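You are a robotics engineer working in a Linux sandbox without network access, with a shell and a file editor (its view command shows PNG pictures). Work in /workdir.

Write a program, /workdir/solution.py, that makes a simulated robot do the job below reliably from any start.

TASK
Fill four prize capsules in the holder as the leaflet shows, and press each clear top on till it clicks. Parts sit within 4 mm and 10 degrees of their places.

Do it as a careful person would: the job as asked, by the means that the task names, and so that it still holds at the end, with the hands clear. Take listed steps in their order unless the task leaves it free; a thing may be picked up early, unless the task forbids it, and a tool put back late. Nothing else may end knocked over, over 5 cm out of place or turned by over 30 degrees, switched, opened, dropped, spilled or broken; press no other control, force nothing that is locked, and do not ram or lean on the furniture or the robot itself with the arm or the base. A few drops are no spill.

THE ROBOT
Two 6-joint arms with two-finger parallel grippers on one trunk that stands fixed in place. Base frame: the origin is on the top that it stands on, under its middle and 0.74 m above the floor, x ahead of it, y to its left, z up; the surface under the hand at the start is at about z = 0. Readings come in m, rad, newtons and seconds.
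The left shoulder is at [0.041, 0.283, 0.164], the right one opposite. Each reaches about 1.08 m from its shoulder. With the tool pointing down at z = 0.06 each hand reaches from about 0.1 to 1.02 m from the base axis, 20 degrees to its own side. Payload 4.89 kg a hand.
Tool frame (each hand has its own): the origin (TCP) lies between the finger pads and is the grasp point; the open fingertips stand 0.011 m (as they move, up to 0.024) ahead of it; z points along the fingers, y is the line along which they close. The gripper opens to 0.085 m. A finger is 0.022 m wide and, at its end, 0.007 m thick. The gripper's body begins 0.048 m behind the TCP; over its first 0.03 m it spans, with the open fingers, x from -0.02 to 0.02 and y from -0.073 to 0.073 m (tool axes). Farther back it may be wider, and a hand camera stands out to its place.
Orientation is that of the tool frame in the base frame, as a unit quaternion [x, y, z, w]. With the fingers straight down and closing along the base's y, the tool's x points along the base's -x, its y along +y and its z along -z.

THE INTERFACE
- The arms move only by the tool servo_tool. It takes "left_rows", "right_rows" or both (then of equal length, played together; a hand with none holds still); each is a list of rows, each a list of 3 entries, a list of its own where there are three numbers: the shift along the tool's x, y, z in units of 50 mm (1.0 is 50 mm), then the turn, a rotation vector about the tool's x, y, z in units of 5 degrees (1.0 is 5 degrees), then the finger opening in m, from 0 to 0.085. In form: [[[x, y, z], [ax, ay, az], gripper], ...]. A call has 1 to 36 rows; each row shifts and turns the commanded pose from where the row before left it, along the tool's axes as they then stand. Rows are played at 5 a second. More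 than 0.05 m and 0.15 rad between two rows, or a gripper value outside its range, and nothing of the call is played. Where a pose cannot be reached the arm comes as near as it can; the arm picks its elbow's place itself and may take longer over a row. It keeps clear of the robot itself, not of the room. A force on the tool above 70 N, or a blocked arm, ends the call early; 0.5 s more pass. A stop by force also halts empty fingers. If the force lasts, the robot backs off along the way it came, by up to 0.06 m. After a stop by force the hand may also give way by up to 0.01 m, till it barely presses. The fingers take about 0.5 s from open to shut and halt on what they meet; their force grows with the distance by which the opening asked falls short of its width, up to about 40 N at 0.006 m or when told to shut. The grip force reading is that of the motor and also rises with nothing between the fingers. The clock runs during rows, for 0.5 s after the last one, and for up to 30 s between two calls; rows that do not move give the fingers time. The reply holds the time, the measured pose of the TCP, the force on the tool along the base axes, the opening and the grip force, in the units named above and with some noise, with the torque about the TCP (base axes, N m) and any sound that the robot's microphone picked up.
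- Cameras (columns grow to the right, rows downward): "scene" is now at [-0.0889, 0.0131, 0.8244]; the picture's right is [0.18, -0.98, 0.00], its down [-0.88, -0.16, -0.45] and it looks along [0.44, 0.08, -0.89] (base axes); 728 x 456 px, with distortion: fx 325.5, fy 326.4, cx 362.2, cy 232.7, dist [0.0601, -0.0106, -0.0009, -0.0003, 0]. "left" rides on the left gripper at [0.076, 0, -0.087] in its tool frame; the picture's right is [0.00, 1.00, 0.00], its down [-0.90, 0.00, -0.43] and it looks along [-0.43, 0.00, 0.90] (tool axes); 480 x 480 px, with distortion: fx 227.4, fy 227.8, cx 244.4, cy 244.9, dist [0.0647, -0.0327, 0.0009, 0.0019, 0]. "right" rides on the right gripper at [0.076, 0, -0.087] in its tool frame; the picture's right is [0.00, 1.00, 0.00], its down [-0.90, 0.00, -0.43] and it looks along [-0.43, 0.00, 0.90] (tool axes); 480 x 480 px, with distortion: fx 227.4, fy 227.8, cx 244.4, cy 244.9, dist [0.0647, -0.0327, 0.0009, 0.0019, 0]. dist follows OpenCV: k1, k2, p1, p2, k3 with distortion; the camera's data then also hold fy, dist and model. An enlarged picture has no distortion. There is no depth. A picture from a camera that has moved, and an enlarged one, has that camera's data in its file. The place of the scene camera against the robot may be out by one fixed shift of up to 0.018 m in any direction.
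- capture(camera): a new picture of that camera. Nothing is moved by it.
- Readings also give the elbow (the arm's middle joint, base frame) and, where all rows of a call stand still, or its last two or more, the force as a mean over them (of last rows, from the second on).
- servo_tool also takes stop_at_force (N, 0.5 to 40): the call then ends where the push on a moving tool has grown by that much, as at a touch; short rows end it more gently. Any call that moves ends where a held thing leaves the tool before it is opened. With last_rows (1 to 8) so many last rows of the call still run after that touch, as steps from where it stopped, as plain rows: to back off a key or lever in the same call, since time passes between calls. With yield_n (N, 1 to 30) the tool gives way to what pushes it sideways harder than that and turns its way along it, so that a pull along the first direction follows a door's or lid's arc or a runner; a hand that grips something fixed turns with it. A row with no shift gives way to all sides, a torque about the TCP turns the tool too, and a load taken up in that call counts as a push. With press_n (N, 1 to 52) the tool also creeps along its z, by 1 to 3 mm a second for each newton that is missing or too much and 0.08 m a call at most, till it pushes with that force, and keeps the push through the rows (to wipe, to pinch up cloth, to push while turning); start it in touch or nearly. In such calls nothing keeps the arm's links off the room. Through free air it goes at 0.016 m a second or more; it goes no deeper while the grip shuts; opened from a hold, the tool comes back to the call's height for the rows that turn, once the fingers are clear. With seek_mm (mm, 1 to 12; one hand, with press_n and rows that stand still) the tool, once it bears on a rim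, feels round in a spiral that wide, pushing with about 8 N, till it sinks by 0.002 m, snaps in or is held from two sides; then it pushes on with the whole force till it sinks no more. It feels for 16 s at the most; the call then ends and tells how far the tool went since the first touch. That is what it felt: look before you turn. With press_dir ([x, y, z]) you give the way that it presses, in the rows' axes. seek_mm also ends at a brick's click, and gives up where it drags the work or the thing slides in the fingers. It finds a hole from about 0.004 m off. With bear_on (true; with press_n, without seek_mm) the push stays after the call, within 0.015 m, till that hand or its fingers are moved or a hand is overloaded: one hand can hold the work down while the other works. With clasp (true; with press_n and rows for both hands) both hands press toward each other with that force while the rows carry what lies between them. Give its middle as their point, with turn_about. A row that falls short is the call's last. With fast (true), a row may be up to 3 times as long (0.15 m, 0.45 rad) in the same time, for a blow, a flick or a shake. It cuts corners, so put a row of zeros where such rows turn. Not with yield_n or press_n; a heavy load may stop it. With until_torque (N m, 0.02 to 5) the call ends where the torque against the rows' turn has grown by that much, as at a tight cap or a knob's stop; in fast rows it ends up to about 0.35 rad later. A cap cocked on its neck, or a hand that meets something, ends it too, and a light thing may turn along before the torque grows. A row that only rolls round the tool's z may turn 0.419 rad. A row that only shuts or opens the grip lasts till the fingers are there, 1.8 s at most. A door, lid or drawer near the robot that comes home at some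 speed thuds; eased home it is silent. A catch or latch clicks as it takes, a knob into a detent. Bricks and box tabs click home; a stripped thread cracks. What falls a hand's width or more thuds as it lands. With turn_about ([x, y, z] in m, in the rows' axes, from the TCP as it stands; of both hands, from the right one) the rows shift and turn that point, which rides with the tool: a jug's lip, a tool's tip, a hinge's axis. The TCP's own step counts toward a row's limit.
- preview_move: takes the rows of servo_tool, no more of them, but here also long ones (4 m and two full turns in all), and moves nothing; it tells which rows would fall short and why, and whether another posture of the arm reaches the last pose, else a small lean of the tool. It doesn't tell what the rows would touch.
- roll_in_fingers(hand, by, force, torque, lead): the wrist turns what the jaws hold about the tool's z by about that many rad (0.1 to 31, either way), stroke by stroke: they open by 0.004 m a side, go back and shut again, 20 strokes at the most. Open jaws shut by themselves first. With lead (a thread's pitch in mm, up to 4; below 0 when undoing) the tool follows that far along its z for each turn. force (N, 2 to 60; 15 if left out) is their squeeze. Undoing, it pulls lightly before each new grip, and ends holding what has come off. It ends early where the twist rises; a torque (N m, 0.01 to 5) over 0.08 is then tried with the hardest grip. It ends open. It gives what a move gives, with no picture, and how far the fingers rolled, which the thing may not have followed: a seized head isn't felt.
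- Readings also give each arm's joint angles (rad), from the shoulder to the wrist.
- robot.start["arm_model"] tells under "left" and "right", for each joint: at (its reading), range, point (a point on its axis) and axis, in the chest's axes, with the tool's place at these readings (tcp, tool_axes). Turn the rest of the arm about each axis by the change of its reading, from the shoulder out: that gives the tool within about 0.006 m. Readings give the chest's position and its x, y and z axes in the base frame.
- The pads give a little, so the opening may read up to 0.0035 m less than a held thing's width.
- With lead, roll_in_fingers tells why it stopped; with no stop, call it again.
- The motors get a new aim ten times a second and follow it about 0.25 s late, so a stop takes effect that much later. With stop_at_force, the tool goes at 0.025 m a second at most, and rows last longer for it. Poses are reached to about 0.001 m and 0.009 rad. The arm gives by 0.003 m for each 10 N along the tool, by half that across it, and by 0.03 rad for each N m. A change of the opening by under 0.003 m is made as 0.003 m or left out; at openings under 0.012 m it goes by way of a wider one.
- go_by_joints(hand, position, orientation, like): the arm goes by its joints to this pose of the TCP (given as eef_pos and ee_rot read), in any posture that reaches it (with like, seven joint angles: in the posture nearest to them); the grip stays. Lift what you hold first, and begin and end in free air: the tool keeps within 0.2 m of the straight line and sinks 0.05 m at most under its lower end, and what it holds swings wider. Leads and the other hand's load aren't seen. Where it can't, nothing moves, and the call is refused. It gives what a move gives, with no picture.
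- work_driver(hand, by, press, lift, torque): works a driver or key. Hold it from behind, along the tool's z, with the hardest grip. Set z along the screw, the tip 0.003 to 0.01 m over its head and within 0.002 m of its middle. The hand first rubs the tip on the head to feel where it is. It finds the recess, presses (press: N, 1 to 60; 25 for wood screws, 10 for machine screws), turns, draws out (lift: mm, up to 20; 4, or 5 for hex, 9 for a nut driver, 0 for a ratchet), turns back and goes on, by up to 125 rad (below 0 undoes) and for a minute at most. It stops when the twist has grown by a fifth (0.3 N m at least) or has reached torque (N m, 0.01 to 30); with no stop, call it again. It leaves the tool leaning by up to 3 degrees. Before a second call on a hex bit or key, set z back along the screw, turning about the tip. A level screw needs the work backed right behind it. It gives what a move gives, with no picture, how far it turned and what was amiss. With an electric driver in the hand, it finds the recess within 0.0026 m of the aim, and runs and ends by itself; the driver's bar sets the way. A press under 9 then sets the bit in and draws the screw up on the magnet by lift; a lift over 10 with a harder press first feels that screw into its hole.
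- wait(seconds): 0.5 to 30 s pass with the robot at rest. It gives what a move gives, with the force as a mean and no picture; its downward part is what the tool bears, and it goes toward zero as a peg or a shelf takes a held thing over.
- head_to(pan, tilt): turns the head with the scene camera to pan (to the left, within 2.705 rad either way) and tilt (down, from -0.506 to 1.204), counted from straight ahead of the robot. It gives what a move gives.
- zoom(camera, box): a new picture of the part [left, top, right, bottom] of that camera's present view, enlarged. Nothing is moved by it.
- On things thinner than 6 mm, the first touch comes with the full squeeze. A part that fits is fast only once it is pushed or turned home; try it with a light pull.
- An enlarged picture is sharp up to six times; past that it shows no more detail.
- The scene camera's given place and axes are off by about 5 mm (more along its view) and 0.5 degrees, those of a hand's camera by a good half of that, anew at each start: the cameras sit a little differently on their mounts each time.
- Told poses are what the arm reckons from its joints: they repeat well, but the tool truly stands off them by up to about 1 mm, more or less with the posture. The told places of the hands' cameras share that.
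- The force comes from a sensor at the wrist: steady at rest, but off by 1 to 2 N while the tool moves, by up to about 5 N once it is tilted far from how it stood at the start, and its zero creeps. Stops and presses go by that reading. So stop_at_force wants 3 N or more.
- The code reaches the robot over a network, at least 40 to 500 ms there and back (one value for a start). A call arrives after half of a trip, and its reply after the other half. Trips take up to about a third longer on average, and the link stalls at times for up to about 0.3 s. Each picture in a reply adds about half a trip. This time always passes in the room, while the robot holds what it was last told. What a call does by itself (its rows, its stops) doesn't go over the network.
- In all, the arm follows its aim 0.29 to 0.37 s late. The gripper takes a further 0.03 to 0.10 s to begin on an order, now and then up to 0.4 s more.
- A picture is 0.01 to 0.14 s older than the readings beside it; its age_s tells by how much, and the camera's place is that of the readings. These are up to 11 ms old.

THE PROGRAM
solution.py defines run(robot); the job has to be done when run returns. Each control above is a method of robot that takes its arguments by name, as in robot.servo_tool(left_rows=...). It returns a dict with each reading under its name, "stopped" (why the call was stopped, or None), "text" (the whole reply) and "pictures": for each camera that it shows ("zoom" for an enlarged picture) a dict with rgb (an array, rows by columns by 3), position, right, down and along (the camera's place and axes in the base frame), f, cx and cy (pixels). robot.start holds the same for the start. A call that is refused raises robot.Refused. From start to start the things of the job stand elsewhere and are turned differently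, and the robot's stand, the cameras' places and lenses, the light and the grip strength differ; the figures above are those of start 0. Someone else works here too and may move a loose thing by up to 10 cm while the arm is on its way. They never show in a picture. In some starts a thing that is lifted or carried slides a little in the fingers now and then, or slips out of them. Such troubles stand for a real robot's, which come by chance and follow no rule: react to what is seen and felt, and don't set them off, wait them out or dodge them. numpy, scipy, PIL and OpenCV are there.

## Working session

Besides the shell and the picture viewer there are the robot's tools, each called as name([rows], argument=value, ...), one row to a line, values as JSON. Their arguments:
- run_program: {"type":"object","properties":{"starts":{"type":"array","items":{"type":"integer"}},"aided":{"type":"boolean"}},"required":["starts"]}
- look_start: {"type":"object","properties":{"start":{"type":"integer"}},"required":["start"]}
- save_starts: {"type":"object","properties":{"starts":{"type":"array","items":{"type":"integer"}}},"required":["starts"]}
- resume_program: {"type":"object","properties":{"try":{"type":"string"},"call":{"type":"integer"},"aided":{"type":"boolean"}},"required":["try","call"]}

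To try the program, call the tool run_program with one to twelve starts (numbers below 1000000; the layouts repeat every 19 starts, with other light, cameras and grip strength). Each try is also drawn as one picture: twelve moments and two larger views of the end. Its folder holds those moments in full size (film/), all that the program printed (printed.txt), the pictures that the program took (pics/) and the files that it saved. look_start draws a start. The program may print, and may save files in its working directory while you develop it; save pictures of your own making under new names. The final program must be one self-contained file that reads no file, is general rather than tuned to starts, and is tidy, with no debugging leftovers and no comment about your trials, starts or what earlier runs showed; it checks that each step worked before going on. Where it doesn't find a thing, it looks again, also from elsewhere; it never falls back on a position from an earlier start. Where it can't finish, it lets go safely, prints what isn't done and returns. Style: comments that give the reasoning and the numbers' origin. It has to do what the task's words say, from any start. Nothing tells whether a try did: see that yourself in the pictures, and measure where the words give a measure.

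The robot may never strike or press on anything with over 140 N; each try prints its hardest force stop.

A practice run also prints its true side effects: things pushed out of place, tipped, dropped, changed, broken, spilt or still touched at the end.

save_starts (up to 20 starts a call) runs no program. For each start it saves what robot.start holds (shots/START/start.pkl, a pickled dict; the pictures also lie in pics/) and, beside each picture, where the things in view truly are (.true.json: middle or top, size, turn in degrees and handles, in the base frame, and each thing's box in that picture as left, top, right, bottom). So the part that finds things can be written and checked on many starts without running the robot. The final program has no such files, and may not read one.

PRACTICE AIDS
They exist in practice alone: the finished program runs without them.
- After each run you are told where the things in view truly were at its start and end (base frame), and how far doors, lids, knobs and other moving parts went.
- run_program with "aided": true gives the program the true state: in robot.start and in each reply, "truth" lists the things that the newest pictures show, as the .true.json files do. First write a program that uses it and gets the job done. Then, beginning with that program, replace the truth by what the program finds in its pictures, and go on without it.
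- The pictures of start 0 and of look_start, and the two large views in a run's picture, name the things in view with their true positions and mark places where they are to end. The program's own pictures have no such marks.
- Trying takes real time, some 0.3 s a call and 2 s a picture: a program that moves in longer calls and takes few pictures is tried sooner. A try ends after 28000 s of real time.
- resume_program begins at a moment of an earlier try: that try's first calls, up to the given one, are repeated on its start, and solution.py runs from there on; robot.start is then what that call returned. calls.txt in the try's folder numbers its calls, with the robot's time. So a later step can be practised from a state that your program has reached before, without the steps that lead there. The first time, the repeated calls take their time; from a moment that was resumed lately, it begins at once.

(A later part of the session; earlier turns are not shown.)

```bash
cd /workdir; cat dev/e_job.py | head -520
```

```text
# ------------------------------------------------------------------ the job

YAWS = np.radians(np.arange(-270, 271, 10))
HOVER = 0.05        # this far short of a grip the part is in the middle of the camera's view
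CARRY = 0.042       # the height of a carried part's foot: just over the cups in the holder
LIP = PLATE_TOP + CUP_HEIGHT

# Fingers that hold a prize don't fit into a cup, and from the lip it would fall 16 mm and bounce.
# So it is taken by its tail with the pads' very edge, and the hand then leans: the pads' corner
# dips into the cup, and the prize hangs there nose down, 3 to 5 mm over the floor.
# Each has directions (degrees) that can be its nose, chosen for narrow, nearly parallel flanks;
# how far behind its middle the pads end, and its width there; the lean; and how far ahead of the
# cup's middle the corner must be for nose and fingers to clear the lip by 1 mm.
Tail = collections.namedtuple('Tail', 'noses behind width lean ahead')
TAILS = {'heart': Tail((47, -47), 0.0, 0.021, 0.55, 0.0023),
         'die': Tail(range(0, 360, 90), 0.001, 0.018, 0.45, 0.003),
         'star': Tail(range(0, 360, 72), 0.005, 0.0173, 0.55, 0.0005),
         'flower': Tail(range(0, 360, 72), 0.004, 0.0178, 0.55, 0.0015)}
DIP = 0.0045        # a finger is thin only for its last 6 mm

# The end is the hand's (yaw, pitch) when it lets go; with no yaw the part goes to the table.
Plan = collections.namedtuple('Plan', 'cost hand grip width end')


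def in_sight(slant, distance):
    """The point of the tool frame at that distance from the camera and that angle to the fingers."""
    return CAMERA_PLACE + distance * np.array([-np.sin(slant), 0.0, np.cos(slant)])


def open_for(thing):
    """An opening that leaves about 6 mm on each side."""
    return thing.model.width + 0.013


def off_middle(points, yaw):
    """How far along the closing line the origin lies from halfway between pads that meet these points."""
    extent = points @ heading(yaw + np.pi / 2)
    return -(extent.max() + extent.min()) / 2


def windings(yaws, period):
    """All the yaws within the wrist's range that differ from these by whole periods."""
    yaws = (wrapped(np.array(yaws), period) + period * np.arange(-2, 3)[:, None]).ravel()
    return yaws[abs(yaws) < YAWS[-1]]


def grip_pose(thing, floor, reach, yaw, pitch):
    """The pose whose fingertips go past the thing's waist by that reach, if the floor allows.

    A leaning finger dips a corner; the thing is then taken nearer to that corner.
    """
    waist = thing.place + thing.model.waist * thing.axes[:, 2]
    height, dip, level = waist[2] - floor - 0.0018, abs(np.sin(pitch)), np.cos(pitch)
    corner = min(0.011, (height - 0.001 * level) / (dip + 1e-9))
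    reach = min(reach, (height - corner * dip) / level)
    return pose_with(np.array([np.sign(pitch) * (corner - 0.011), off_middle(thing.model.points @ thing.axes.T, yaw),
                               fingertip(thing.model.width) - reach]), waist, yaw, pitch)


def pad_corner(kind, lean):
    """Between the pads that hold a prize, the corner that dips when the hand leans that way."""
    return np.array([-0.011 * np.sign(lean), 0.0, fingertip(TAILS[kind].width)])


def tail_grip(thing, yaw, lean):
    """The upright pose that takes a prize by the upper 5.5 mm of its tail."""
    nose, behind = np.sign(lean) * heading(yaw), TAILS[thing.kind].behind
    points = thing.model.points @ thing.axes.T
    aside = off_middle(points[points @ nose < 0.001 - behind], yaw)
    return pose_with(pad_corner(thing.kind, lean) + [0.0, aside, 0.0],
                     thing.place - behind * nose + (points[..., 2].max() - 0.0055) * UP, yaw)


def square_yaws(kind, axes):
    """The hand's yaws at which the pads sit square on a part with these axes."""
    if kind not in PRIZES:
        return YAWS
    # The heart is narrowest along its axis and across its slanting sides.
    angles = {'heart': (90, 42, 138, 0), 'die': (0, 90)}.get(kind, (18, 54, 90, 126, 162))
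    # On its side it is gripped along its face, so that it can be rolled flat.
    return windings(yaw_of(axes) + np.radians((0,) if on_its_side(axes) else angles), np.pi)


class Job:
    """The leaflet's steps.  Only one arm is out at a time, and the other one parked."""

    def __init__(self, robot):
        self.robot, self.table = robot, Table(robot)
        self.hand = self.table.hands[0]
        self.sought, self.scene = None, np.zeros(3)     # the part in work, and where it was last known to be
        self.misses = []        # such pairs that led to trouble
        self.cups = {}          # how far each cup stands from the middle of its ring

    def use(self, hand):
        if hand is not self.hand:
            self.hand.park()
            self.hand = hand
        return hand

    # -------------------------------------------------------------- looking about

    def view_pose(self, point, slant, distance, gap, yaw=None, pitch=0.0):
        """A free pose with that point in plain sight, as near to that yaw and pitch as can be."""
        hand = self.hand
        poses = np.array([pose_with(in_sight(slant, distance), point, each, lean)
                          for each in YAWS for lean in pitch + np.array([0, 0.2, -0.2, 0.4, -0.4])])
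        cost = (hand.choice(poses, gap) + abs(poses[:, 3] - (hand.pose[3] if yaw is None else yaw))
                + 4 * abs(poses[:, 4] - pitch))
        rays = np.linspace(point, poses[:, :3] + tool_axes(poses) @ CAMERA_PLACE, 15, axis=1)
        cost += 6 * (np.minimum(to_mast(rays), self.table.to_fixtures(rays))[:, 3:].min(1) < 0.02)
        if np.isinf(cost.min()):
            raise Trouble(f'the {hand.name} hand cannot look at {np.round(point, 2)}')
        return poses[cost.argmin()]

    def views_from(self, poses):
        views = []
        for pose in poses:
            with contextlib.suppress(Trouble):      # the other views make up for one
                self.hand.travel(pose() if callable(pose) else pose, gap=0.085)
                views.append(self.hand.look())
        return views

    def survey(self, turn=0.0):
        """Whole pictures of the table, from four poses of each hand that keep over the leaflet."""
        views = []
        for hand in sorted(self.table.hands, key=lambda hand: hand is not self.hand):
            self.use(hand)
            poses = np.array([[0.3, 0.4, 0.24, turn, 0.45], [0.47, 0.38, 0.27, turn, 0.2],
                              [0.44, 0.1, 0.27, turn, 0.2], [0.24, 0.14, 0.24, turn, 0.45]])
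            seen = self.views_from(poses * [1, hand.side, 1, hand.side, 1])
            if not seen:
                raise Trouble(f'the {hand.name} hand cannot get over the table')
            if hand.grey is None:
                hand.grey = np.median([view.rgb[:FINGER_ROW] for view in seen], (0, 1, 2))
            views += seen
        return views

    def look_over(self, point, yaw=None):
        """A whole picture of the 15 cm round a point."""
        self.hand.travel(self.view_pose(np.r_[point[:2], 0.0], 0.12, 0.27, 0.085, yaw), gap=0.085)
        return self.hand.look()

    def comb(self):
        """Pictures from lower down and from other sides than those of the survey."""
        views = []
        for hand in sorted(self.table.hands, key=lambda hand: hand is not self.hand):
            self.use(hand)
            for x, y in ((0.2, 0.5), (0.45, 0.45), (0.4, 0.15), (0.15, 0.25), (0.0, 0.18), (0.12, 0.03)):
                with contextlib.suppress(Trouble):
                    views.append(self.look_over([x, hand.side * y], -hand.side * 1.2))
        return views

    def calibrate(self):
        """Looks at the empty holder from four sides, to place it and to correct the camera."""
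        hand, middle = self.hand, on_holder(self.table.holder, PLATE_TOP * UP)
        for turn in (0.0, 0.5):
            views = []
            for yaw, slant, pitch in ((-2.0, 0.1, 0.0), (-0.7, 0.22, 0.3), (0.6, 0.1, 0.0), (1.9, 0.22, 0.2)):
                with contextlib.suppress(Trouble):
                    hand.travel(self.view_pose(middle, slant, 0.2, 0.085, hand.side * (yaw + turn), pitch))
                    views.append(hand.look(middle, 0.1))
            if len(views) >= 3:
                holder, mount, share = fit_holder(views, self.table.holder)
                if share > 0.7:
                    hand.holder, hand.mount, self.table.holder = holder, mount, holder
                    return
        raise Trouble(f'the {hand.name} camera cannot be calibrated on the holder')

    def prepare(self):
        table, views = self.table, []
        for hand in table.hands:
            # The hands start over the leaflet: first up, then out to the sides.
            hand.play(np.r_[hand.place[:2], 0.36, 0.0, 0.0], hand.parking)
        for turn in (0.0, -0.5, 0.5):
            views += self.survey(turn)
            chart = Chart(views, table)
            table.holder = chart.holder()
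            table.leaflet = None if table.holder is None else chart.leaflet(table.holder)
            if table.leaflet is not None:
                break
        else:
            raise Trouble('the holder and the leaflet are not both to be seen')
        for hand in sorted(table.hands, key=lambda hand: hand is not self.hand):
            self.use(hand)
            self.calibrate()
        table.note([view.use_mount(view.hand.mount) for view in views])

    def look_into(self, colour, radius=0.036):
        """An enlargement of what stands on a ring.  From straight above, the lamps would glare on it."""
        middle = ring_middle(self.hand.holder, colour) + 0.012 * UP
        self.hand.travel(self.view_pose(middle, 0.25, 0.15, self.hand.gap))
        return self.hand.look(middle, radius)

    def top_on(self, view, colour):
        """The sight of a top on that cup.  It shows only by its sheen, but there is just one way for it to lie."""
        there = veiled(view, self.seat(self.hand, colour, colour))
        return Sight(self.seat(self.hand, 'top', colour), np.eye(3), float(there))

    def rummage(self, kind):
        """Looks for a part on the holder from close by; among its colours the survey can't tell one."""
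        table, hand = self.table, self.hand
        for colour in sorted(RINGS, key=lambda colour: length(ring_middle(hand.holder, colour) - self.scene)):
            if ('top', colour) in table.placed:
                continue
            view = self.look_into(colour, 0.06)
            sight = measure(view, kind, ring_middle(hand.holder, colour), PLATE_TOP)
            if kind == 'top':
                sight = max(self.top_on(view, colour), sight, key=lambda sight: sight.quality)
            if sight.quality > 0.55:
                table.loose = [thing for thing in table.loose if length((thing.place - sight.place)[:2]) > 0.015]
                table.loose.append(Thing(kind, sight.place, 1.0))
                return

    def find(self, kind, colour):
        """The likeliest thing of that kind, and of the tops the nearest to that ring."""
        ring = ring_middle(self.table.holder, colour)

        def belief(thing):
            doubts = sum(sought == kind and length(place - thing.place) < 0.02 for sought, place in self.misses)
            return min(thing.score, 0.8) * 0.6 ** doubts
        for search, least in ((None, 0.45), (self.survey, 0.3), (self.comb, 0.0)):
            if search:
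                self.table.note(search())
                self.rummage(kind)
            things = [thing for thing in self.table.loose if thing.kind == kind and belief(thing) > least]
            if things:
                thing = max(things, key=lambda thing: belief(thing) - 0.3 * length(thing.place - ring))
                self.sought, self.scene = kind, thing.place
                return thing
        raise Stuck(f'no {kind} is to be seen')

    def inspect(self, thing, view=None):
        """Measures a loose thing in that view, or from where the hand is."""
        table, kind = self.table, thing.kind
        view = view or self.hand.look(thing.place, thing.model.radius + 0.018)
        if kind == 'top' and table.ring_at(thing.place):
            sight = self.top_on(view, table.ring_at(thing.place))
        else:
            sight = measure(view, kind, thing.place, table.floor_under(kind, thing.place), thing.looks)
        if sight.quality < 0.45 or length((sight.place - thing.place)[:2]) > 0.05:
            table.loose.remove(thing)
            raise Trouble(f'the {kind} is not where it was seen')
        if kind not in PRIZES:
            thing.keyed = sight.axes[2, 2] > 0.9 and sight.quality > 0.85 or len(thing.looks) > 2
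        elif kind == 'heart':
            # Its faces are alike, so it is taken to have rolled as little as may be.
            if np.trace(thing.axes.T @ sight.axes) < np.trace(thing.axes.T @ sight.axes * [1, -1, -1]):
                sight = sight._replace(axes=sight.axes * [1, -1, -1]) if sight.axes[2, 2] < 0.5 else sight
        elif sight.axes[2, 2] > 0.9:
            # A cup hides the loop and the die's sides; there, its front is kept track of.
            in_cup = table.ring_at(sight.place)
            turn = None if in_cup else 0.0 if kind == 'die' else loop_side(view, kind, sight)
            change = yaw_of(thing.axes) - yaw_of(sight.axes)
            if turn is None and thing.keyed and (in_cup or length(sight.place - thing.place) < 0.005):
                turn = change - wrapped(change, thing.model.period)
            thing.keyed = turn is not None
            sight = sight._replace(axes=sight.axes @ about_z(turn or 0.0))
        else:
            thing.keyed = False
        thing.place, thing.axes, thing.score = sight.place, sight.axes, 1.0
        table.loose = [other for other in table.loose
                       if other is thing or length((other.place - thing.place)[:2]) > 0.015]

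    # -------------------------------------------------------------- moving parts

    def grip_costs(self, hand, thing, grips):
        cost = sum(hand.choice(backed(grips, back), open_for(thing), thing) for back in (0, HOVER)) / 2
        # Changing arms takes time, and an arm works best on its own side.
        return (cost + 0.3 * abs(grips[:, 3] - hand.pose[3]) + (hand is not self.hand)
                + 12 * max(0.0, -hand.side * thing.place[1] - 0.05))

    def grips(self, hand, thing, yaws, pitches, reach):
        """Poses for gripping a thing by its waist, and what each costs."""
        floor = thing.place[2] - thing.model.depth(thing.axes)
        poses = np.array([grip_pose(thing, floor, reach, yaw, pitch) for yaw in yaws for pitch in pitches])
        return poses, self.grip_costs(hand, thing, poses)

    def seat(self, hand, kind, colour):
        """Where the middle of that ring's cup, or of the top that lies loose on it, belongs."""
        shift, foot = (self.cups[colour], TOP_SEAT) if kind == 'top' else (0.0, PLATE_TOP)
        return np.r_[ring_middle(hand.holder, colour)[:2] + shift, foot + MODELS[kind].depth(np.eye(3))]

    def hanging(self, hand, kind, colour, yaw, lean):
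        """The pose in which the hand lets a prize go in that cup."""
        corner = np.r_[ring_middle(hand.holder, colour)[:2] + self.cups[colour], LIP - DIP]
        return pose_with(pad_corner(kind, lean), corner + TAILS[kind].ahead * np.sign(lean) * heading(yaw), yaw, lean)

    def seating_plan(self, hand, thing, colour):
        """An upright grip that takes a cup or a top straight to its place."""
        grips, cost = self.grips(hand, thing, YAWS, [0.0], 0.0095)
        tcp = self.seat(hand, thing.kind, colour) + (grips[0, 2] - thing.place[2] + 0.002) * UP
        cost = cost[:, None] + 0.2 * abs(YAWS - grips[:, 3:4]) + hand.choice(
            np.array([np.r_[tcp, yaw, 0.0] for yaw in YAWS]), open_for(thing), thing)
        first, last = np.unravel_index(cost.argmin(), cost.shape)
        return Plan(cost.min(), hand, grips[first], thing.model.width, (YAWS[last], 0.0))

    def hanging_plan(self, hand, thing, colour):
        """A grip by the tail that takes a prize straight into its cup, turned as nearly right as can be."""
        tail, plans = TAILS[thing.kind], []
        for lean in (tail.lean, -tail.lean):
            yaws = windings(yaw_of(thing.axes) + np.radians(tail.noses) + np.pi * (lean < 0), 2 * np.pi)
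            grips = np.array([tail_grip(thing, yaw, lean) for yaw in yaws])
            ends = np.array([self.hanging(hand, thing.kind, colour, yaw, lean) for yaw in YAWS])
            turns = YAWS - yaws[:, None]
            miss = wrapped(turns + yaw_of(thing.axes) - hand.holder[2], thing.period())
            cost = (self.grip_costs(hand, thing, grips)[:, None] + 0.2 * abs(turns) + 2.5 * abs(miss).clip(0.09)
                    + hand.choice(raised(ends, 2 * DIP), tail.width, thing)
                    + hand.choice(backed(ends, HOVER), tail.width, thing))
            first, last = np.unravel_index(cost.argmin(), cost.shape)
            plans.append(Plan(cost.min(), hand, grips[first], tail.width,
                              (YAWS[last] - miss[first, last].clip(-0.09, 0.09), lean)))
        return min(plans, key=lambda plan: plan.cost)

    def aside_plan(self, hand, thing):
        """A grip, leaning if need be, to set the thing down in the open, rolled over if it is tumbled."""
        square = square_yaws(thing.kind, thing.axes)
        reach = 0.008 if thing.kind in PRIZES else 0.0095
        plans = []
        for yaws, extra in ((square, 0.0), (YAWS, 2.0)):
            grips, cost = self.grips(hand, thing, yaws, np.arange(-8, 9) / 10, reach)
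            cost = cost + extra + 4 * abs(grips[:, 4])
            grip = grips[cost.argmin()]
            plans.append(Plan(cost.min() + 8, hand, grip, thing.model.width, (None, grip[4])))
        if thing.axes[2, 2] < 0.5 and thing.place[2] - thing.model.depth(thing.axes) < 0.001:
            # Gripped at one lean and let go at the other, a prize turns by 75 degrees and tips the rest.
            # A round part needs all that the camera's height over the table allows.
            for first, last in itertools.permutations((0.75, -0.55) if thing.kind in PRIZES else (1.05, -0.75)):
                grips, cost = self.grips(hand, thing, square, [first], 0.001)
                ends = tool_axes(np.column_stack([grips[:, :4], np.full(len(grips), last)]))
                rises = np.einsum('nj,nij,i->n', ends[:, 2], tool_axes(grips), thing.axes[:, 2])
                cost[rises < thing.axes[2, 2] + 0.5] = np.inf
                plans.append(Plan(cost.min(), hand, grips[cost.argmin()], thing.model.width, (None, last)))
        return min(plans, key=lambda plan: plan.cost)

    def approach(self, thing, colour):
        """Plans and looks by turns, till the hand hovers over the grip that it is going to take."""
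        start = self.hand.pose
        for looks in range(7):
            plans = [self.aside_plan(hand, thing) for hand in self.table.hands]
            if colour and thing.axes[2, 2] > 0.9:
                direct = self.hanging_plan if thing.kind in PRIZES else self.seating_plan
                plans += [direct(hand, thing, colour) for hand in self.table.hands]
            plan = min(plans, key=lambda plan: plan.cost)
            if np.isinf(plan.cost):
                return None
            hand, hover = plan.hand, backed(plan.grip, HOVER)
            if looks in (1, 2) and not thing.keyed and (thing.axes[2, 2] > 0.9 or thing.kind not in PRIZES):
                # A prize hides its own loop, or a round part may be overturned: look from another side.
                with contextlib.suppress(Trouble):      # close to the arm's base there may be no other
                    hand, hover = self.hand, self.view_pose(thing.place, 0.2 if thing.kind in PRIZES else 0.45, 0.15,
                                                            open_for(thing), start[3] + (1.5 if looks == 1 else -1.5))
            elif looks and hand is self.hand and length((hand.pose - hover) / [0.01, 0.01, 0.01, 0.25, 0.1]) < 1:
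                return plan
            self.use(hand).travel(hover, gap=open_for(thing))
            self.inspect(thing)
        raise Trouble(f'the {thing.kind} does not look the same twice')

    def pick(self, thing, grip, width):
        hand, model = self.hand, thing.model
        hand.play(backed(grip, 0.036))
        if hand.land(grip) > 0.003:
            hand.failed.append(grip)
            raise Trouble(f'the fingers met something on their way to the {thing.kind}')
        hand.set_gap(width - 0.004)
        if not hand.holds() or not -0.004 < hand.gap - width < 0.008:
            raise Trouble(f'the fingers missed the {thing.kind}')
        rise = max(0.015, CARRY - (thing.place[2] - model.depth(thing.axes)))
        self.table.loose.remove(thing)
        closing = hand.axes[:, 1]       # along this line the pads have pushed it to where it was meant to be
        place = thing.place + closing * (closing @ (hand.place - grip[:3]))
        thing.place, thing.axes = (place - hand.place) @ hand.axes, hand.axes.T @ thing.axes
        hand.load = thing
        lifts = np.array([raised(backed(hand.pose, back), rise - back * np.cos(grip[4])) for back in (0, 0.025, 0.05)])
        hand.play(raised(hand.pose, 0.006), lifts[(hand.room(lifts, hand.gap) > 0).argmax()], step=0.012)
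        self.check_load()

    def check_load(self):
        """Makes sure that the part is still held, and measures how."""
        hand, thing = self.hand, self.hand.load
        place, axes = hand.place + hand.axes @ thing.place, hand.axes @ thing.axes
        if not hand.holds():
            raise Trouble(f'the {thing.kind} slipped out of the fingers')
        sight = measure_held(hand.look(place, thing.model.radius + 0.012), thing.kind, place, axes, hand.axes)
        if sight.quality > 0.45:
            thing.place, thing.axes = (sight.place - hand.place) @ hand.axes, hand.axes.T @ sight.axes

    def put(self, pose):
        """Lowers the load to that pose, or till it touches.  Returns how far short it ended."""
        self.hand.play(raised(pose, max(0.009, self.hand.place[2] - pose[2] - 0.005)), step=0.01)
        short = self.hand.land(pose)
        if not self.hand.holds():
            raise Trouble(f'the {self.hand.load.kind} slipped out of the fingers')
        return short

    def let_go(self, in_cup=False):
        hand, thing = self.hand, self.hand.load
        thing.place, thing.axes, hand.load = hand.place + hand.axes @ thing.place, hand.axes @ thing.axes, None
        # It comes to rest on whichever side is nearest to lying flat.
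        side = abs(thing.axes[2]).argmax()
        down = thing.axes[:, side] * np.sign(thing.axes[2, side])
        thing.axes = Rotation.align_vectors([UP], [down])[0].as_matrix() @ thing.axes
        thing.place[2] = self.table.floor_under(thing.kind, thing.place) + thing.model.depth(thing.axes)
        self.table.loose.append(thing)
        self.scene, thing.looks = thing.place, []
        held = hand.gap
        if in_cup:
            # Opened by 2.5 mm the fingers would jam in the lip and lift the cup, so they narrow again to leave.
            hand.set_gap(held + 0.0015)
            hand.set_gap(held - 0.002)
        if not in_cup or hand.holds():
            hand.set_gap(held + (0.002 if in_cup else 0.012))
        hand.withdraw(HOVER)

    def set_aside(self, pitch):
        """Sets the load down at that lean, on an open spot from where it can be taken in any way."""
        hand, thing, table = self.hand, self.hand.load, self.table
        spots = GRID[::14, ::14].reshape(-1, 3)
        spots = spots[(table.to_things(spots) > 0.065) & (table.to_fixtures(spots) > 0.06) & (spots[:, 0] > 0.1)]
        far = length(spots[:, :2] - hand.place[:2]) + length(spots[:, :2] - table.holder[:2])
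        hand.load = None
        choices = []
        for spot, distance in sorted(zip(spots, far), key=lambda entry: entry[1])[:80]:
            blocked = hand.room(np.array([np.r_[spot[:2], 0.025, yaw, 0.0] for yaw in YAWS[9:45:2]]), 0.064) < 0
            poses = np.array([pose_with(thing.place, spot, yaw, pitch) for yaw in YAWS])
            axes = tool_axes(poses)
            lowest = fingertip(hand.gap) * np.cos(pitch) + 0.011 * abs(np.sin(pitch))
            poses[:, 2] = max(poses[0, 2] + thing.model.depth(axes[0] @ thing.axes) - 0.001, lowest + 0.001)
            cost = (hand.choice(poses, open_for(thing)) + hand.choice(backed(poses, HOVER), open_for(thing))
                    + hand.choice(raised(poses, CARRY), hand.gap) + 0.3 * abs(YAWS - hand.pose[3]))
            if thing.kind in PRIZES:
                cost += 0.6 * abs(wrapped(np.array([yaw_of(each @ thing.axes) for each in axes]) - table.holder[2]))
            choices.append((cost.min() + 8 * blocked.mean() + 8 * distance, poses[cost.argmin()]))
        hand.load = thing
        cost, pose = min(choices, key=lambda entry: entry[0], default=(np.inf, None))
        if np.isinf(cost):
            raise Trouble(f'there is no room to set the {thing.kind} down')
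        hand.travel(raised(pose, CARRY))
        self.put(pose)
        crown = hand.axes @ thing.axes[:, 2]
        if thing.kind not in PRIZES and abs(crown[2]) < 0.5:
            # It stands on its rim and could fall either way.  Rolled on by 16 mm, it swings 40 degrees between the pads.
            hand.play(hand.pose - np.r_[0.016 * crown[:2], 0, 0, 0], step=0.002,
                      press_n=8, press_dir=(-hand.axes[2]).tolist())
            thing.axes = hand.axes.T
        self.let_go()

    def set_in(self, colour, yaw, lean):
        """Puts the load in its place on that ring.  Returns False if it is held too crookedly."""
        hand, thing = self.hand, self.hand.load

        def end():
            if thing.kind in PRIZES:
                return self.hanging(hand, thing.kind, colour, yaw, lean)
            # A cup is set down in touch.  A top is let go just short, so as not to rock cup and prize.
            short = 0.001 if thing.kind == 'top' else -0.001
            return pose_with(thing.place, self.seat(hand, thing.kind, colour) + short * UP, yaw)
        pose = end()
        axes = tool_axes(pose)
        foot = pose[2] + axes[2] @ thing.place - thing.model.depth(axes @ thing.axes)
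        hand.travel(raised(pose, CARRY - foot))
        self.check_load()
        if -thing.axes[2, 2] < np.cos(0.2):
            return False
        self.put(end())
        self.let_go(thing.kind in PRIZES)
        return True

    def bring(self, thing, colour=None):
        """Moves a thing to that ring, or to a better place on the table where that cannot be done at once."""
        plan = self.approach(thing, colour)
        if plan is None:
            others = [other for other in self.table.loose if other is not thing
                      and length(other.place - thing.place) < 0.09 and not self.table.ring_at(other.place)]
            if not colour or not others:
                raise Trouble(f'there is no way to grip the {thing.kind}')
            self.bring(min(others, key=lambda other: length(other.place - thing.place)))
            return
        self.pick(thing, plan.grip, plan.width)
        yaw, pitch = plan.end
        if yaw is None or not self.set_in(colour, yaw, pitch):
            self.set_aside(pitch if yaw is None else 0.0)

    # -------------------------------------------------------------- the leaflet's steps
    # Each does what comes next for its part, and enters it as placed once the result is checked.

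    def cup_stands(self, view, colour):
        """Whether the cup stands upright in its ring.  Notes how far from the middle."""
        middle = ring_middle(self.hand.holder, colour) + CUP_HEIGHT / 2 * UP
        sight = fit_round(view, colour, middle, np.eye(3), 0.003 * np.eye(3)[:2], 0.03 * np.eye(3)[:2])
        offset = (sight.place - middle)[:2]
        stands = sight.quality > 0.45 and sight.axes[2, 2] > np.cos(0.1) and length(offset) < 0.0025
        if stands:
            self.cups[colour] = offset
        return stands

    def seat_cup(self, colour):
        cup = self.find(colour, colour)
        if self.table.ring_at(cup.place) == colour and self.cup_stands(self.look_into(colour), colour):
            self.table.enter((colour, colour), cup)
            self.table.built[colour] = LIP
        else:
            self.bring(cup, colour)

    def nudge(self, middle, offset, turn):
        """Drags a prize in its cup with the shut fingertips.  Returns False if they meet it too high up.

        They have 2 mm of play each way inside the lip.  The hand turns about its own axis,
        which swings the prize's offset round as well; the stroke allows for that.
        """
        hand, spin = self.hand, about_z(turn)[:2, :2]
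        stroke = -2 * np.linalg.solve(np.eye(2) + spin, spin @ offset)
        stroke *= min(1.0, 0.004 / length(stroke))
        starts = np.array([np.r_[middle[:2] - stroke / 2, LIP + 0.008 + fingertip(0), yaw, 0.0] for yaw in YAWS])
        cost = (hand.choice(starts, 0.0) + hand.choice(starts + [0, 0, 0, turn, 0], 0.0)
                + abs(YAWS - hand.pose[3]))
        start = starts[cost.argmin()]
        hand.travel(start, gap=0.0)
        reached = hand.land(np.r_[start[:2], middle[2] + 0.0015 + fingertip(0), start[3:]]) < 0.002
```

```bash
cd /workdir; sed -n 520,700p dev/e_job.py
```

```text
        reached = hand.land(np.r_[start[:2], middle[2] + 0.0015 + fingertip(0), start[3:]]) < 0.002
        if reached:
            hand.play(still=3, press_n=4)
            hand.play(hand.pose + np.r_[stroke, 0.0, turn, 0.0], step=0.002, press_n=4)
        hand.play(np.r_[hand.pose[:2], start[2], hand.pose[3:]], step=0.01)
        return reached

    def topple(self, prize, way):
        """Lays down a prize that stands on edge in its cup, so that its upper end goes that way.

        Under flat fingertips it would only slide.  So a corner of the leaning fingertips bears on it
        nearly over the edge that it is to tip about, and follows the arc: 11 mm on and 3 mm down.
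        """
        hand, spot = self.hand, np.r_[prize.place[:2], prize.post()[2]] + 0.0035 * way
        poses = np.array([pose_with(np.array([-0.011 * np.sign(lean), 0.0, fingertip(0)]), spot, yaw, lean)
                          for lean in (0.55, -0.55)
                          for yaw in windings([np.arctan2(way[1], way[0]) + np.pi * (lean < 0)], 2 * np.pi)])
        pose = poses[(hand.choice(raised(poses, 0.015), 0.0) + 0.3 * abs(poses[:, 3] - hand.pose[3])).argmin()]
        hand.travel(raised(pose, 0.015), gap=0.0)
        if hand.land(raised(pose, -0.002)) < 0.006:
            hand.play(hand.pose + np.r_[0.011 * way - 0.003 * UP, 0.0, 0.0], step=0.002, stop_at_force=15)
        hand.withdraw(0.025)
        prize.axes = cv2.Rodrigues(np.pi / 2 * np.cross(UP, way))[0] @ prize.axes

    def fill_cup(self, kind):
        colour = PRIZES[kind]
        prize = self.find(kind, colour)
        if self.table.ring_at(prize.place) != colour:
            self.bring(prize, colour)
            return
        for strokes in range(10):
            view = self.look_into(colour)
            if not self.cup_stands(view, colour):
                self.table.loose.remove(prize)
                del self.table.placed[colour, colour], self.table.built[colour]
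                raise Trouble(f'the {colour} cup has left its ring')
            self.inspect(prize, view)
            if self.table.ring_at(prize.place) != colour:
                return
            offset = (prize.place - ring_middle(self.hand.holder, colour))[:2]
            turn = wrapped(self.hand.holder[2] - yaw_of(prize.axes), prize.period())
            middle = np.r_[prize.place[:2] - offset, prize.post()[2]]
            if on_its_side(prize.axes) and kind != 'die':
                # It needs room to fall into, so it is first drawn 6 mm back from the middle.
                offset -= 0.006 * prize.axes[:2, 2]
                if length(offset) < 0.002 or strokes % 3 == 2:
                    self.topple(prize, -prize.axes[:, 2])
                else:
                    self.nudge(middle, offset, 0.0)
            # Allowed are 4 mm and 10 degrees; the rest is kept for errors of measurement and for the top's jolt.
            elif max(length(offset) / 0.0015, abs(turn) / np.radians(3)) > (1.0 if strokes < 4 else 1.6):
                turn = np.clip(turn, -1.2, 1.2)
                if self.nudge(middle, offset, turn):
                    prize.axes = about_z(turn) @ prize.axes
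                elif kind != 'die':     # it only looked flat, and leans with its foot up the cup's wall
                    prize.place, prize.axes, _ = Matcher(view, kind, prize.place, True).lying(
                        prize.model.tumbled, PLATE_TOP + CUP_FLOOR)
                    self.topple(prize, -prize.axes[:, 2] * np.sign(prize.axes[:2, 2] @ offset))
            else:
                if prize.axes[2, 2] < 0.5:
                    print(f'Not right: the {kind} has fallen into its cup wrong side up, out of the fingers\' reach.')
                self.table.enter((kind, colour), prize)
                return
        raise Trouble(f'the {kind} will not stay in the middle of its cup')

    def press_top(self, colour):
        """Presses a top with the shut fingertips, harder and harder.  Returns whether it has clicked."""
        hand, clicks = self.hand, self.table.clicks
        apex = self.seat(hand, 'top', colour) + TOP_HEIGHT / 2 * UP
        poses = np.array([np.r_[apex + (0.012 + fingertip(0)) * UP, yaw, 0.0] for yaw in YAWS])
        above = poses[(hand.choice(poses, 0.0) + abs(YAWS - hand.pose[3])).argmin()]
        hand.travel(above, gap=0.0)
        hand.land(raised(above, -0.017))
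        # A top that has caught on the cup's lip stands some 4 mm too high, and one upside down is not felt at all.
        if -0.004 < hand.place[2] - fingertip(0) - apex[2] < 0.002:
            for force in (15, 30, 42, 52):
                if self.table.clicks == clicks:
                    hand.play(still=7, press_n=force)
        hand.play(raised(above, 0.02), step=0.01)
        return self.table.clicks > clicks

    def close_capsule(self, kind):
        colour, table = PRIZES[kind], self.table
        top = self.find('top', colour)
        if table.ring_at(top.place) != colour:
            self.bring(top, colour)
            return
        # A top that lands off the middle rocks the cup, and this is the last chance to see to the prize.
        view, prize, cup = self.look_into(colour), table.placed[kind, colour], self.seat(self.hand, colour, colour)
        self.inspect(top, view)
        sight = Matcher(unveiled(view, cup), kind, prize.place, True).lying([prize.axes], PLATE_TOP + CUP_FLOOR)
        turn = wrapped(self.hand.holder[2] - yaw_of(sight.axes), prize.model.period)
        if sight.quality > 0.35 and (length((sight.place - cup)[:2]) > 0.0027 or abs(turn) > np.radians(6.5)):
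            self.bring(top)
            table.loose.append(table.placed.pop((kind, colour)))
        elif self.press_top(colour):
            table.enter(('top', colour), top)
            table.built[colour] = TOP_SEAT + TOP_HEIGHT
        else:
            self.bring(top, colour)

    def recover(self):
        """Lets go of what is held, gets clear, and looks what has become of the things near by."""
        hand = self.hand
        if hand.load is not None and hand.holds():
            with contextlib.suppress(Trouble):
                self.set_aside(np.clip(np.arctan2(hand.load.axes[0, 2], -hand.load.axes[2, 2]), -0.55, 0.75))
        if hand.load is not None and hand.holds():
            hand.land(raised(hand.pose, -hand.place[2]))
            self.let_go()
        lost, hand.load = hand.load, None
        if lost:
            self.scene = hand.place
        if hand.opening > 0.01 and hand.place[2] < 0.05:
            hand.set_gap(hand.gap + 0.012)
        if hand.place[2] < 0.07:
            hand.withdraw(0.04)
        with contextlib.suppress(Trouble):
            self.table.note([self.look_over(self.scene)])
            if lost and off_plate(self.table.holder, self.scene) < 0.04:
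                self.rummage(lost.kind)

    def undone(self):
        """What is left of the leaflet's steps, as (method, part, words)."""
        steps = [((colour, colour), self.seat_cup, colour, f'the {colour} cup on its ring') for colour in RINGS]
        steps += [((kind, colour), self.fill_cup, kind, f'the {kind} in the {colour} cup')
                  for kind, colour in PRIZES.items()]
        steps += [(('top', colour), self.close_capsule, kind, f'a top clicked on the {colour} cup')
                  for kind, colour in reversed(PRIZES.items())]
        return [step for entry, *step in steps if entry not in self.table.placed]

    def work(self):
        """Keeps at the first step that is not done, recovering from what goes wrong on the way."""
        attempts = collections.Counter()
        while self.undone():
            step, part, words = self.undone()[0]
            attempts[words] += 1
            if attempts[words] > 20:
                raise Stuck(f'20 attempts have not got {words}')
            try:
                step(part)
            except (Trouble, self.robot.Refused) as trouble:
                print(f'Trying again: {trouble}.')
                self.misses.append((self.sought, self.scene))
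                self.recover()


def run(robot):
    job = Job(robot)
    try:
        job.prepare()
        job.work()
        print('All four capsules are filled and closed.')
    except (Stuck, Trouble, robot.Refused) as trouble:
        print(f'Stopped: {trouble}.  Not done: {"; ".join(words for _, _, words in job.undone())}.')
    with contextlib.suppress(Trouble, robot.Refused):
        job.hand.park()
```

```bash
cd /workdir; cat dev/a_head.py dev/b1_view.py
```

```text
"""Fill four prize capsules in their holder, as the leaflet shows, and click the tops on.

The leaflet's steps: each cup on the ring of its own colour; heart into blue, die into
pink; star into green, flower into yellow; a clear top on each.

The hand cameras do all the seeing.  A survey from above finds holder, leaflet and parts,
and the holder's rings then serve to calibrate each camera.  Every part is measured from
close by before it is gripped, again in the fingers, and once more where it has been put.

Lengths are in metres and angles in radians, in the base frame unless said otherwise.
"""
import collections
import contextlib
import itertools

import cv2
import numpy as np
from scipy.optimize import minimize
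from scipy.spatial.transform import Rotation

UP = np.array([0.0, 0.0, 1.0])
NONE = np.zeros((0, 3))

# ------------------------------------------------------------------ what is to be built
# Sizes were measured on the parts with the hand cameras and the fingers.

# The holder's frame: x points from the pink and blue rings to the yellow and green ones.
RINGS = {'green': (0.042, -0.042), 'yellow': (0.042, 0.042),
         'blue': (-0.042, -0.042), 'pink': (-0.042, 0.042)}
PRIZES = {'heart': 'blue', 'die': 'pink', 'star': 'green', 'flower': 'yellow'}
PLATE_HALF, PLATE_TOP = 0.083, 0.008
RING_INSIDE, RING_OUTSIDE, RING_TOP = 0.0162, 0.02875, 0.015
CUP_RADIUS, CUP_HEIGHT, CUP_FLOOR, LIP_INSIDE = 0.025, 0.028, 0.004, 0.01925
TOP_RADIUS, TOP_HEIGHT = 0.0255, 0.027
TOP_SEAT = 0.031                 # height of a top's rim as it lies loose on its cup
LEAFLET_HALF, LEAFLET_BACK, LEAFLET_HEIGHT = 0.21, 0.193, 0.265


class Trouble(Exception):
    """A step did not work; the caller may try it anew."""


class Stuck(Exception):
    """Nothing is left to try."""


def wrapped(angle, period=2 * np.pi):
    """The angle brought to within half a period of zero."""
    return (angle + period / 2) % period - period / 2


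def about_z(angle):
    return Rotation.from_rotvec(angle * UP).as_matrix()


def heading(angle):
    """Level unit vectors at these angles."""
    return np.stack([np.cos(angle), np.sin(angle), np.zeros_like(angle)], -1)


def length(vectors):
    return np.sqrt((vectors * vectors).sum(-1))


# ------------------------------------------------------------------ pictures

# Hue in degrees, as (middle, half width), once the camera's colour cast is taken out.
HUES = {'yellow': (48, 14), 'green': (125, 35), 'blue': (210, 22), 'pink': (333, 13),
        'heart': (357, 13), 'star': (25, 13), 'flower': (277, 25)}
WAYS = heading(np.arange(60) * np.pi / 30)[:, :2]


def ramp(values, low, high):
    return np.clip((values - low) / (high - low), 0, 1)


def blurred(image, sigma):
    return cv2.GaussianBlur(image, (0, 0), sigma)


def sampled(image, pixels):
    pixels = pixels.astype(np.float32)
    return cv2.remap(image, pixels[..., 0], pixels[..., 1], cv2.INTER_LINEAR,
                     borderMode=cv2.BORDER_REPLICATE)


def saturation(image):
    """The 0.08 keeps the grain of nearly black places from counting as colour."""
    return np.ptp(image, axis=2) / (image.max(2) + 0.08)


def likeness(image, colour):
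    """From 0 to 1: how well each pixel shows one of the parts' colours."""
    middle, half = HUES[colour]
    off = abs(wrapped(cv2.cvtColor(image, cv2.COLOR_RGB2HSV)[..., 0] - middle, 360))
    return ramp(off, half + 3, half - 3) * ramp(saturation(image), 0.15, 0.35)


class View:
    """A hand camera's picture, with the camera's place corrected for its mount."""

    def __init__(self, picture, hand):
        self.picture, self.rgb = picture, picture['rgb']
        self.hand, self.pose = hand, hand.pose
        self.told_axes = Rotation.from_matrix(
            np.column_stack([picture[key] for key in ('right', 'down', 'along')])).as_matrix()
        self.use_mount(hand.mount)

    def use_mount(self, mount):
        self.place = self.picture['position'] + self.told_axes @ mount[:3]
        self.axes = self.told_axes @ cv2.Rodrigues(mount[3:])[0]
        return self

    def image(self):
        """RGB in which the grey table has no colour and a brightness of about 0.7."""
        return (self.rgb * (0.7 / self.hand.grey)).astype(np.float32)

    def pixels(self, points):
        lens = self.picture
        local = (points - self.place) @ self.axes
        flat = local[..., :2] / np.maximum(local[..., 2:], 1e-3)
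        if 'dist' in lens:
            k1, k2, p1, p2, _ = lens['dist']
            x, y = flat[..., 0], flat[..., 1]
            r2 = np.minimum(x * x + y * y, 2.5)     # the lens model folds back beyond the corners
            flat = flat * (1 + k1 * r2 + k2 * r2 * r2)[..., None] + np.stack(
                [2 * p1 * x * y + p2 * (r2 + 2 * x * x), 2 * p2 * x * y + p1 * (r2 + 2 * y * y)], -1)
        return flat * [lens['f'], lens.get('fy', lens['f'])] + [lens['cx'], lens['cy']]

    def on_level(self, pixel, height):
        """Where the ray through a pixel of an enlargement meets that height."""
        lens = self.picture
        ray = self.axes @ np.r_[(pixel - [lens['cx'], lens['cy']]) / lens['f'], 1.0]
        return self.place + ray * (height - self.place[2]) / ray[2]

    def scale(self, point):
        """Pixels to the metre at that point."""
        return self.picture['f'] / ((point - self.place) @ self.axes[:, 2])

    def inside(self, pixels, margin=2):
        return ((pixels > margin) & (pixels < np.array(self.rgb.shape[1::-1]) - 1 - margin)).all(-1)


def turned_body(*profile):
    """Points of a round body from its profile of (radius, height)."""
    spokes = heading(np.arange(120) * np.pi / 60)
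    return np.vstack([radius * spokes + height * UP for radius, height in profile])


def edges_near(image, sign, pixels, reach):
    """Offsets along WAYS to the strongest edge within reach, and whether there is one.

    With sign 1 the image must grow outward, with -1 fall; with 0 any change counts.
    """
    steps = np.linspace(-reach, reach, 2 * int(max(reach, 3)) + 1)
    strip = sampled(image, pixels[:, None] + steps[:, None] * WAYS[:, None])
    slope = np.gradient(strip.reshape(len(WAYS), len(steps), -1), steps, axis=1)
    strength = sign * slope[..., 0] if sign else length(slope)
    best = strength.argmax(1)
    inner = best.clip(1, len(steps) - 2)
    before, peak, after = (strength[np.arange(len(WAYS)), inner + k] for k in (-1, 0, 1))
    between = (before - after) / np.minimum(2 * (before - 2 * peak + after), -1e-9)
    within = ((pixels > 2) & (pixels < np.array(image.shape[1::-1]) - 3)).all(1)
    found = within & (best == inner) & (peak > 0.2 * np.percentile(peak, 75))
    return steps[inner] + between.clip(-1, 1) * (steps[1] - steps[0]), found


def fit_outlines(outlines, guess, spread, reaches):
    """Fits values so that convex outlines fall on edges of the pictures.

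    An outline is (image, sign, points, project), and project(values, points) gives pixels.
    In each round the outermost points are matched with edges within reach.  The spread says
    how far the guess is trusted.  Returns the values and the share of the outlines that fits.
    """
    values, spread = np.array(guess, float), np.array(spread, float)
    for reach in reaches:
        marks = []
        for image, sign, points, project in outlines:
            pixels = project(values, points)
            rim = (pixels @ WAYS.T).argmax(0)
            offset, found = edges_near(image, sign, pixels[rim], reach)
            marks.append((project, points[rim][found], WAYS[found],
                          ((pixels[rim] * WAYS).sum(1) + offset)[found]))

        def misses(trial):
            return np.concatenate([(project(trial, points) * ways).sum(1) - edge
                                   for project, points, ways, edge in marks])
        for _ in range(4):
            miss = misses(values)
            slopes = np.column_stack([misses(values + 0.01 * step) - miss for step in np.diag(spread)]) / 0.01
            weighted = slopes.T / (1 + (miss / max(1.0, reach / 5)) ** 2)
            # Neighbouring edges err alike, so some thirty of them count as one against the guess.
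            values = values - spread * np.linalg.solve(weighted @ slopes + 30 * np.eye(len(values)),
                                                       weighted @ miss + 30 * (values - guess) / spread)
    return values, (abs(misses(values)) < 1.5).sum() / (len(WAYS) * len(outlines))


# ------------------------------------------------------------------ the holder

def on_holder(holder, points):
    return points @ about_z(holder[2]).T + [holder[0], holder[1], 0.0]


def ring_middle(holder, colour):
    return on_holder(holder, np.r_[RINGS[colour], PLATE_TOP])


def fit_holder(views, holder):
    """Finds the camera's mount and the holder's place together from several sides.

    A mount error turns with the wrist and the holder does not, which tells the two apart.
    """
    hole = turned_body((RING_INSIDE, PLATE_TOP))
    wall = turned_body((RING_OUTSIDE, PLATE_TOP), (RING_OUTSIDE, RING_TOP))
    outlines = []
    for view in views:
        def project(values, points, view=view):
            return view.use_mount(values[3:]).pixels(on_holder(values, points))
        image = blurred(saturation(view.image()), 0.8)
        for place in RINGS.values():
            outlines += [(image, 1, hole + np.r_[place, 0], project),
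                         (image, -1, wall + np.r_[place, 0], project)]
    # The spreads are the mounts' stated errors: about 3 mm and 0.3 degrees.
    values, share = fit_outlines(outlines, np.r_[holder, np.zeros(6)],
                                 [0.02, 0.02, 0.1] + [0.003] * 3 + [0.005] * 3, (24, 12, 5, 3))
    return values[:3], values[3:], share
```

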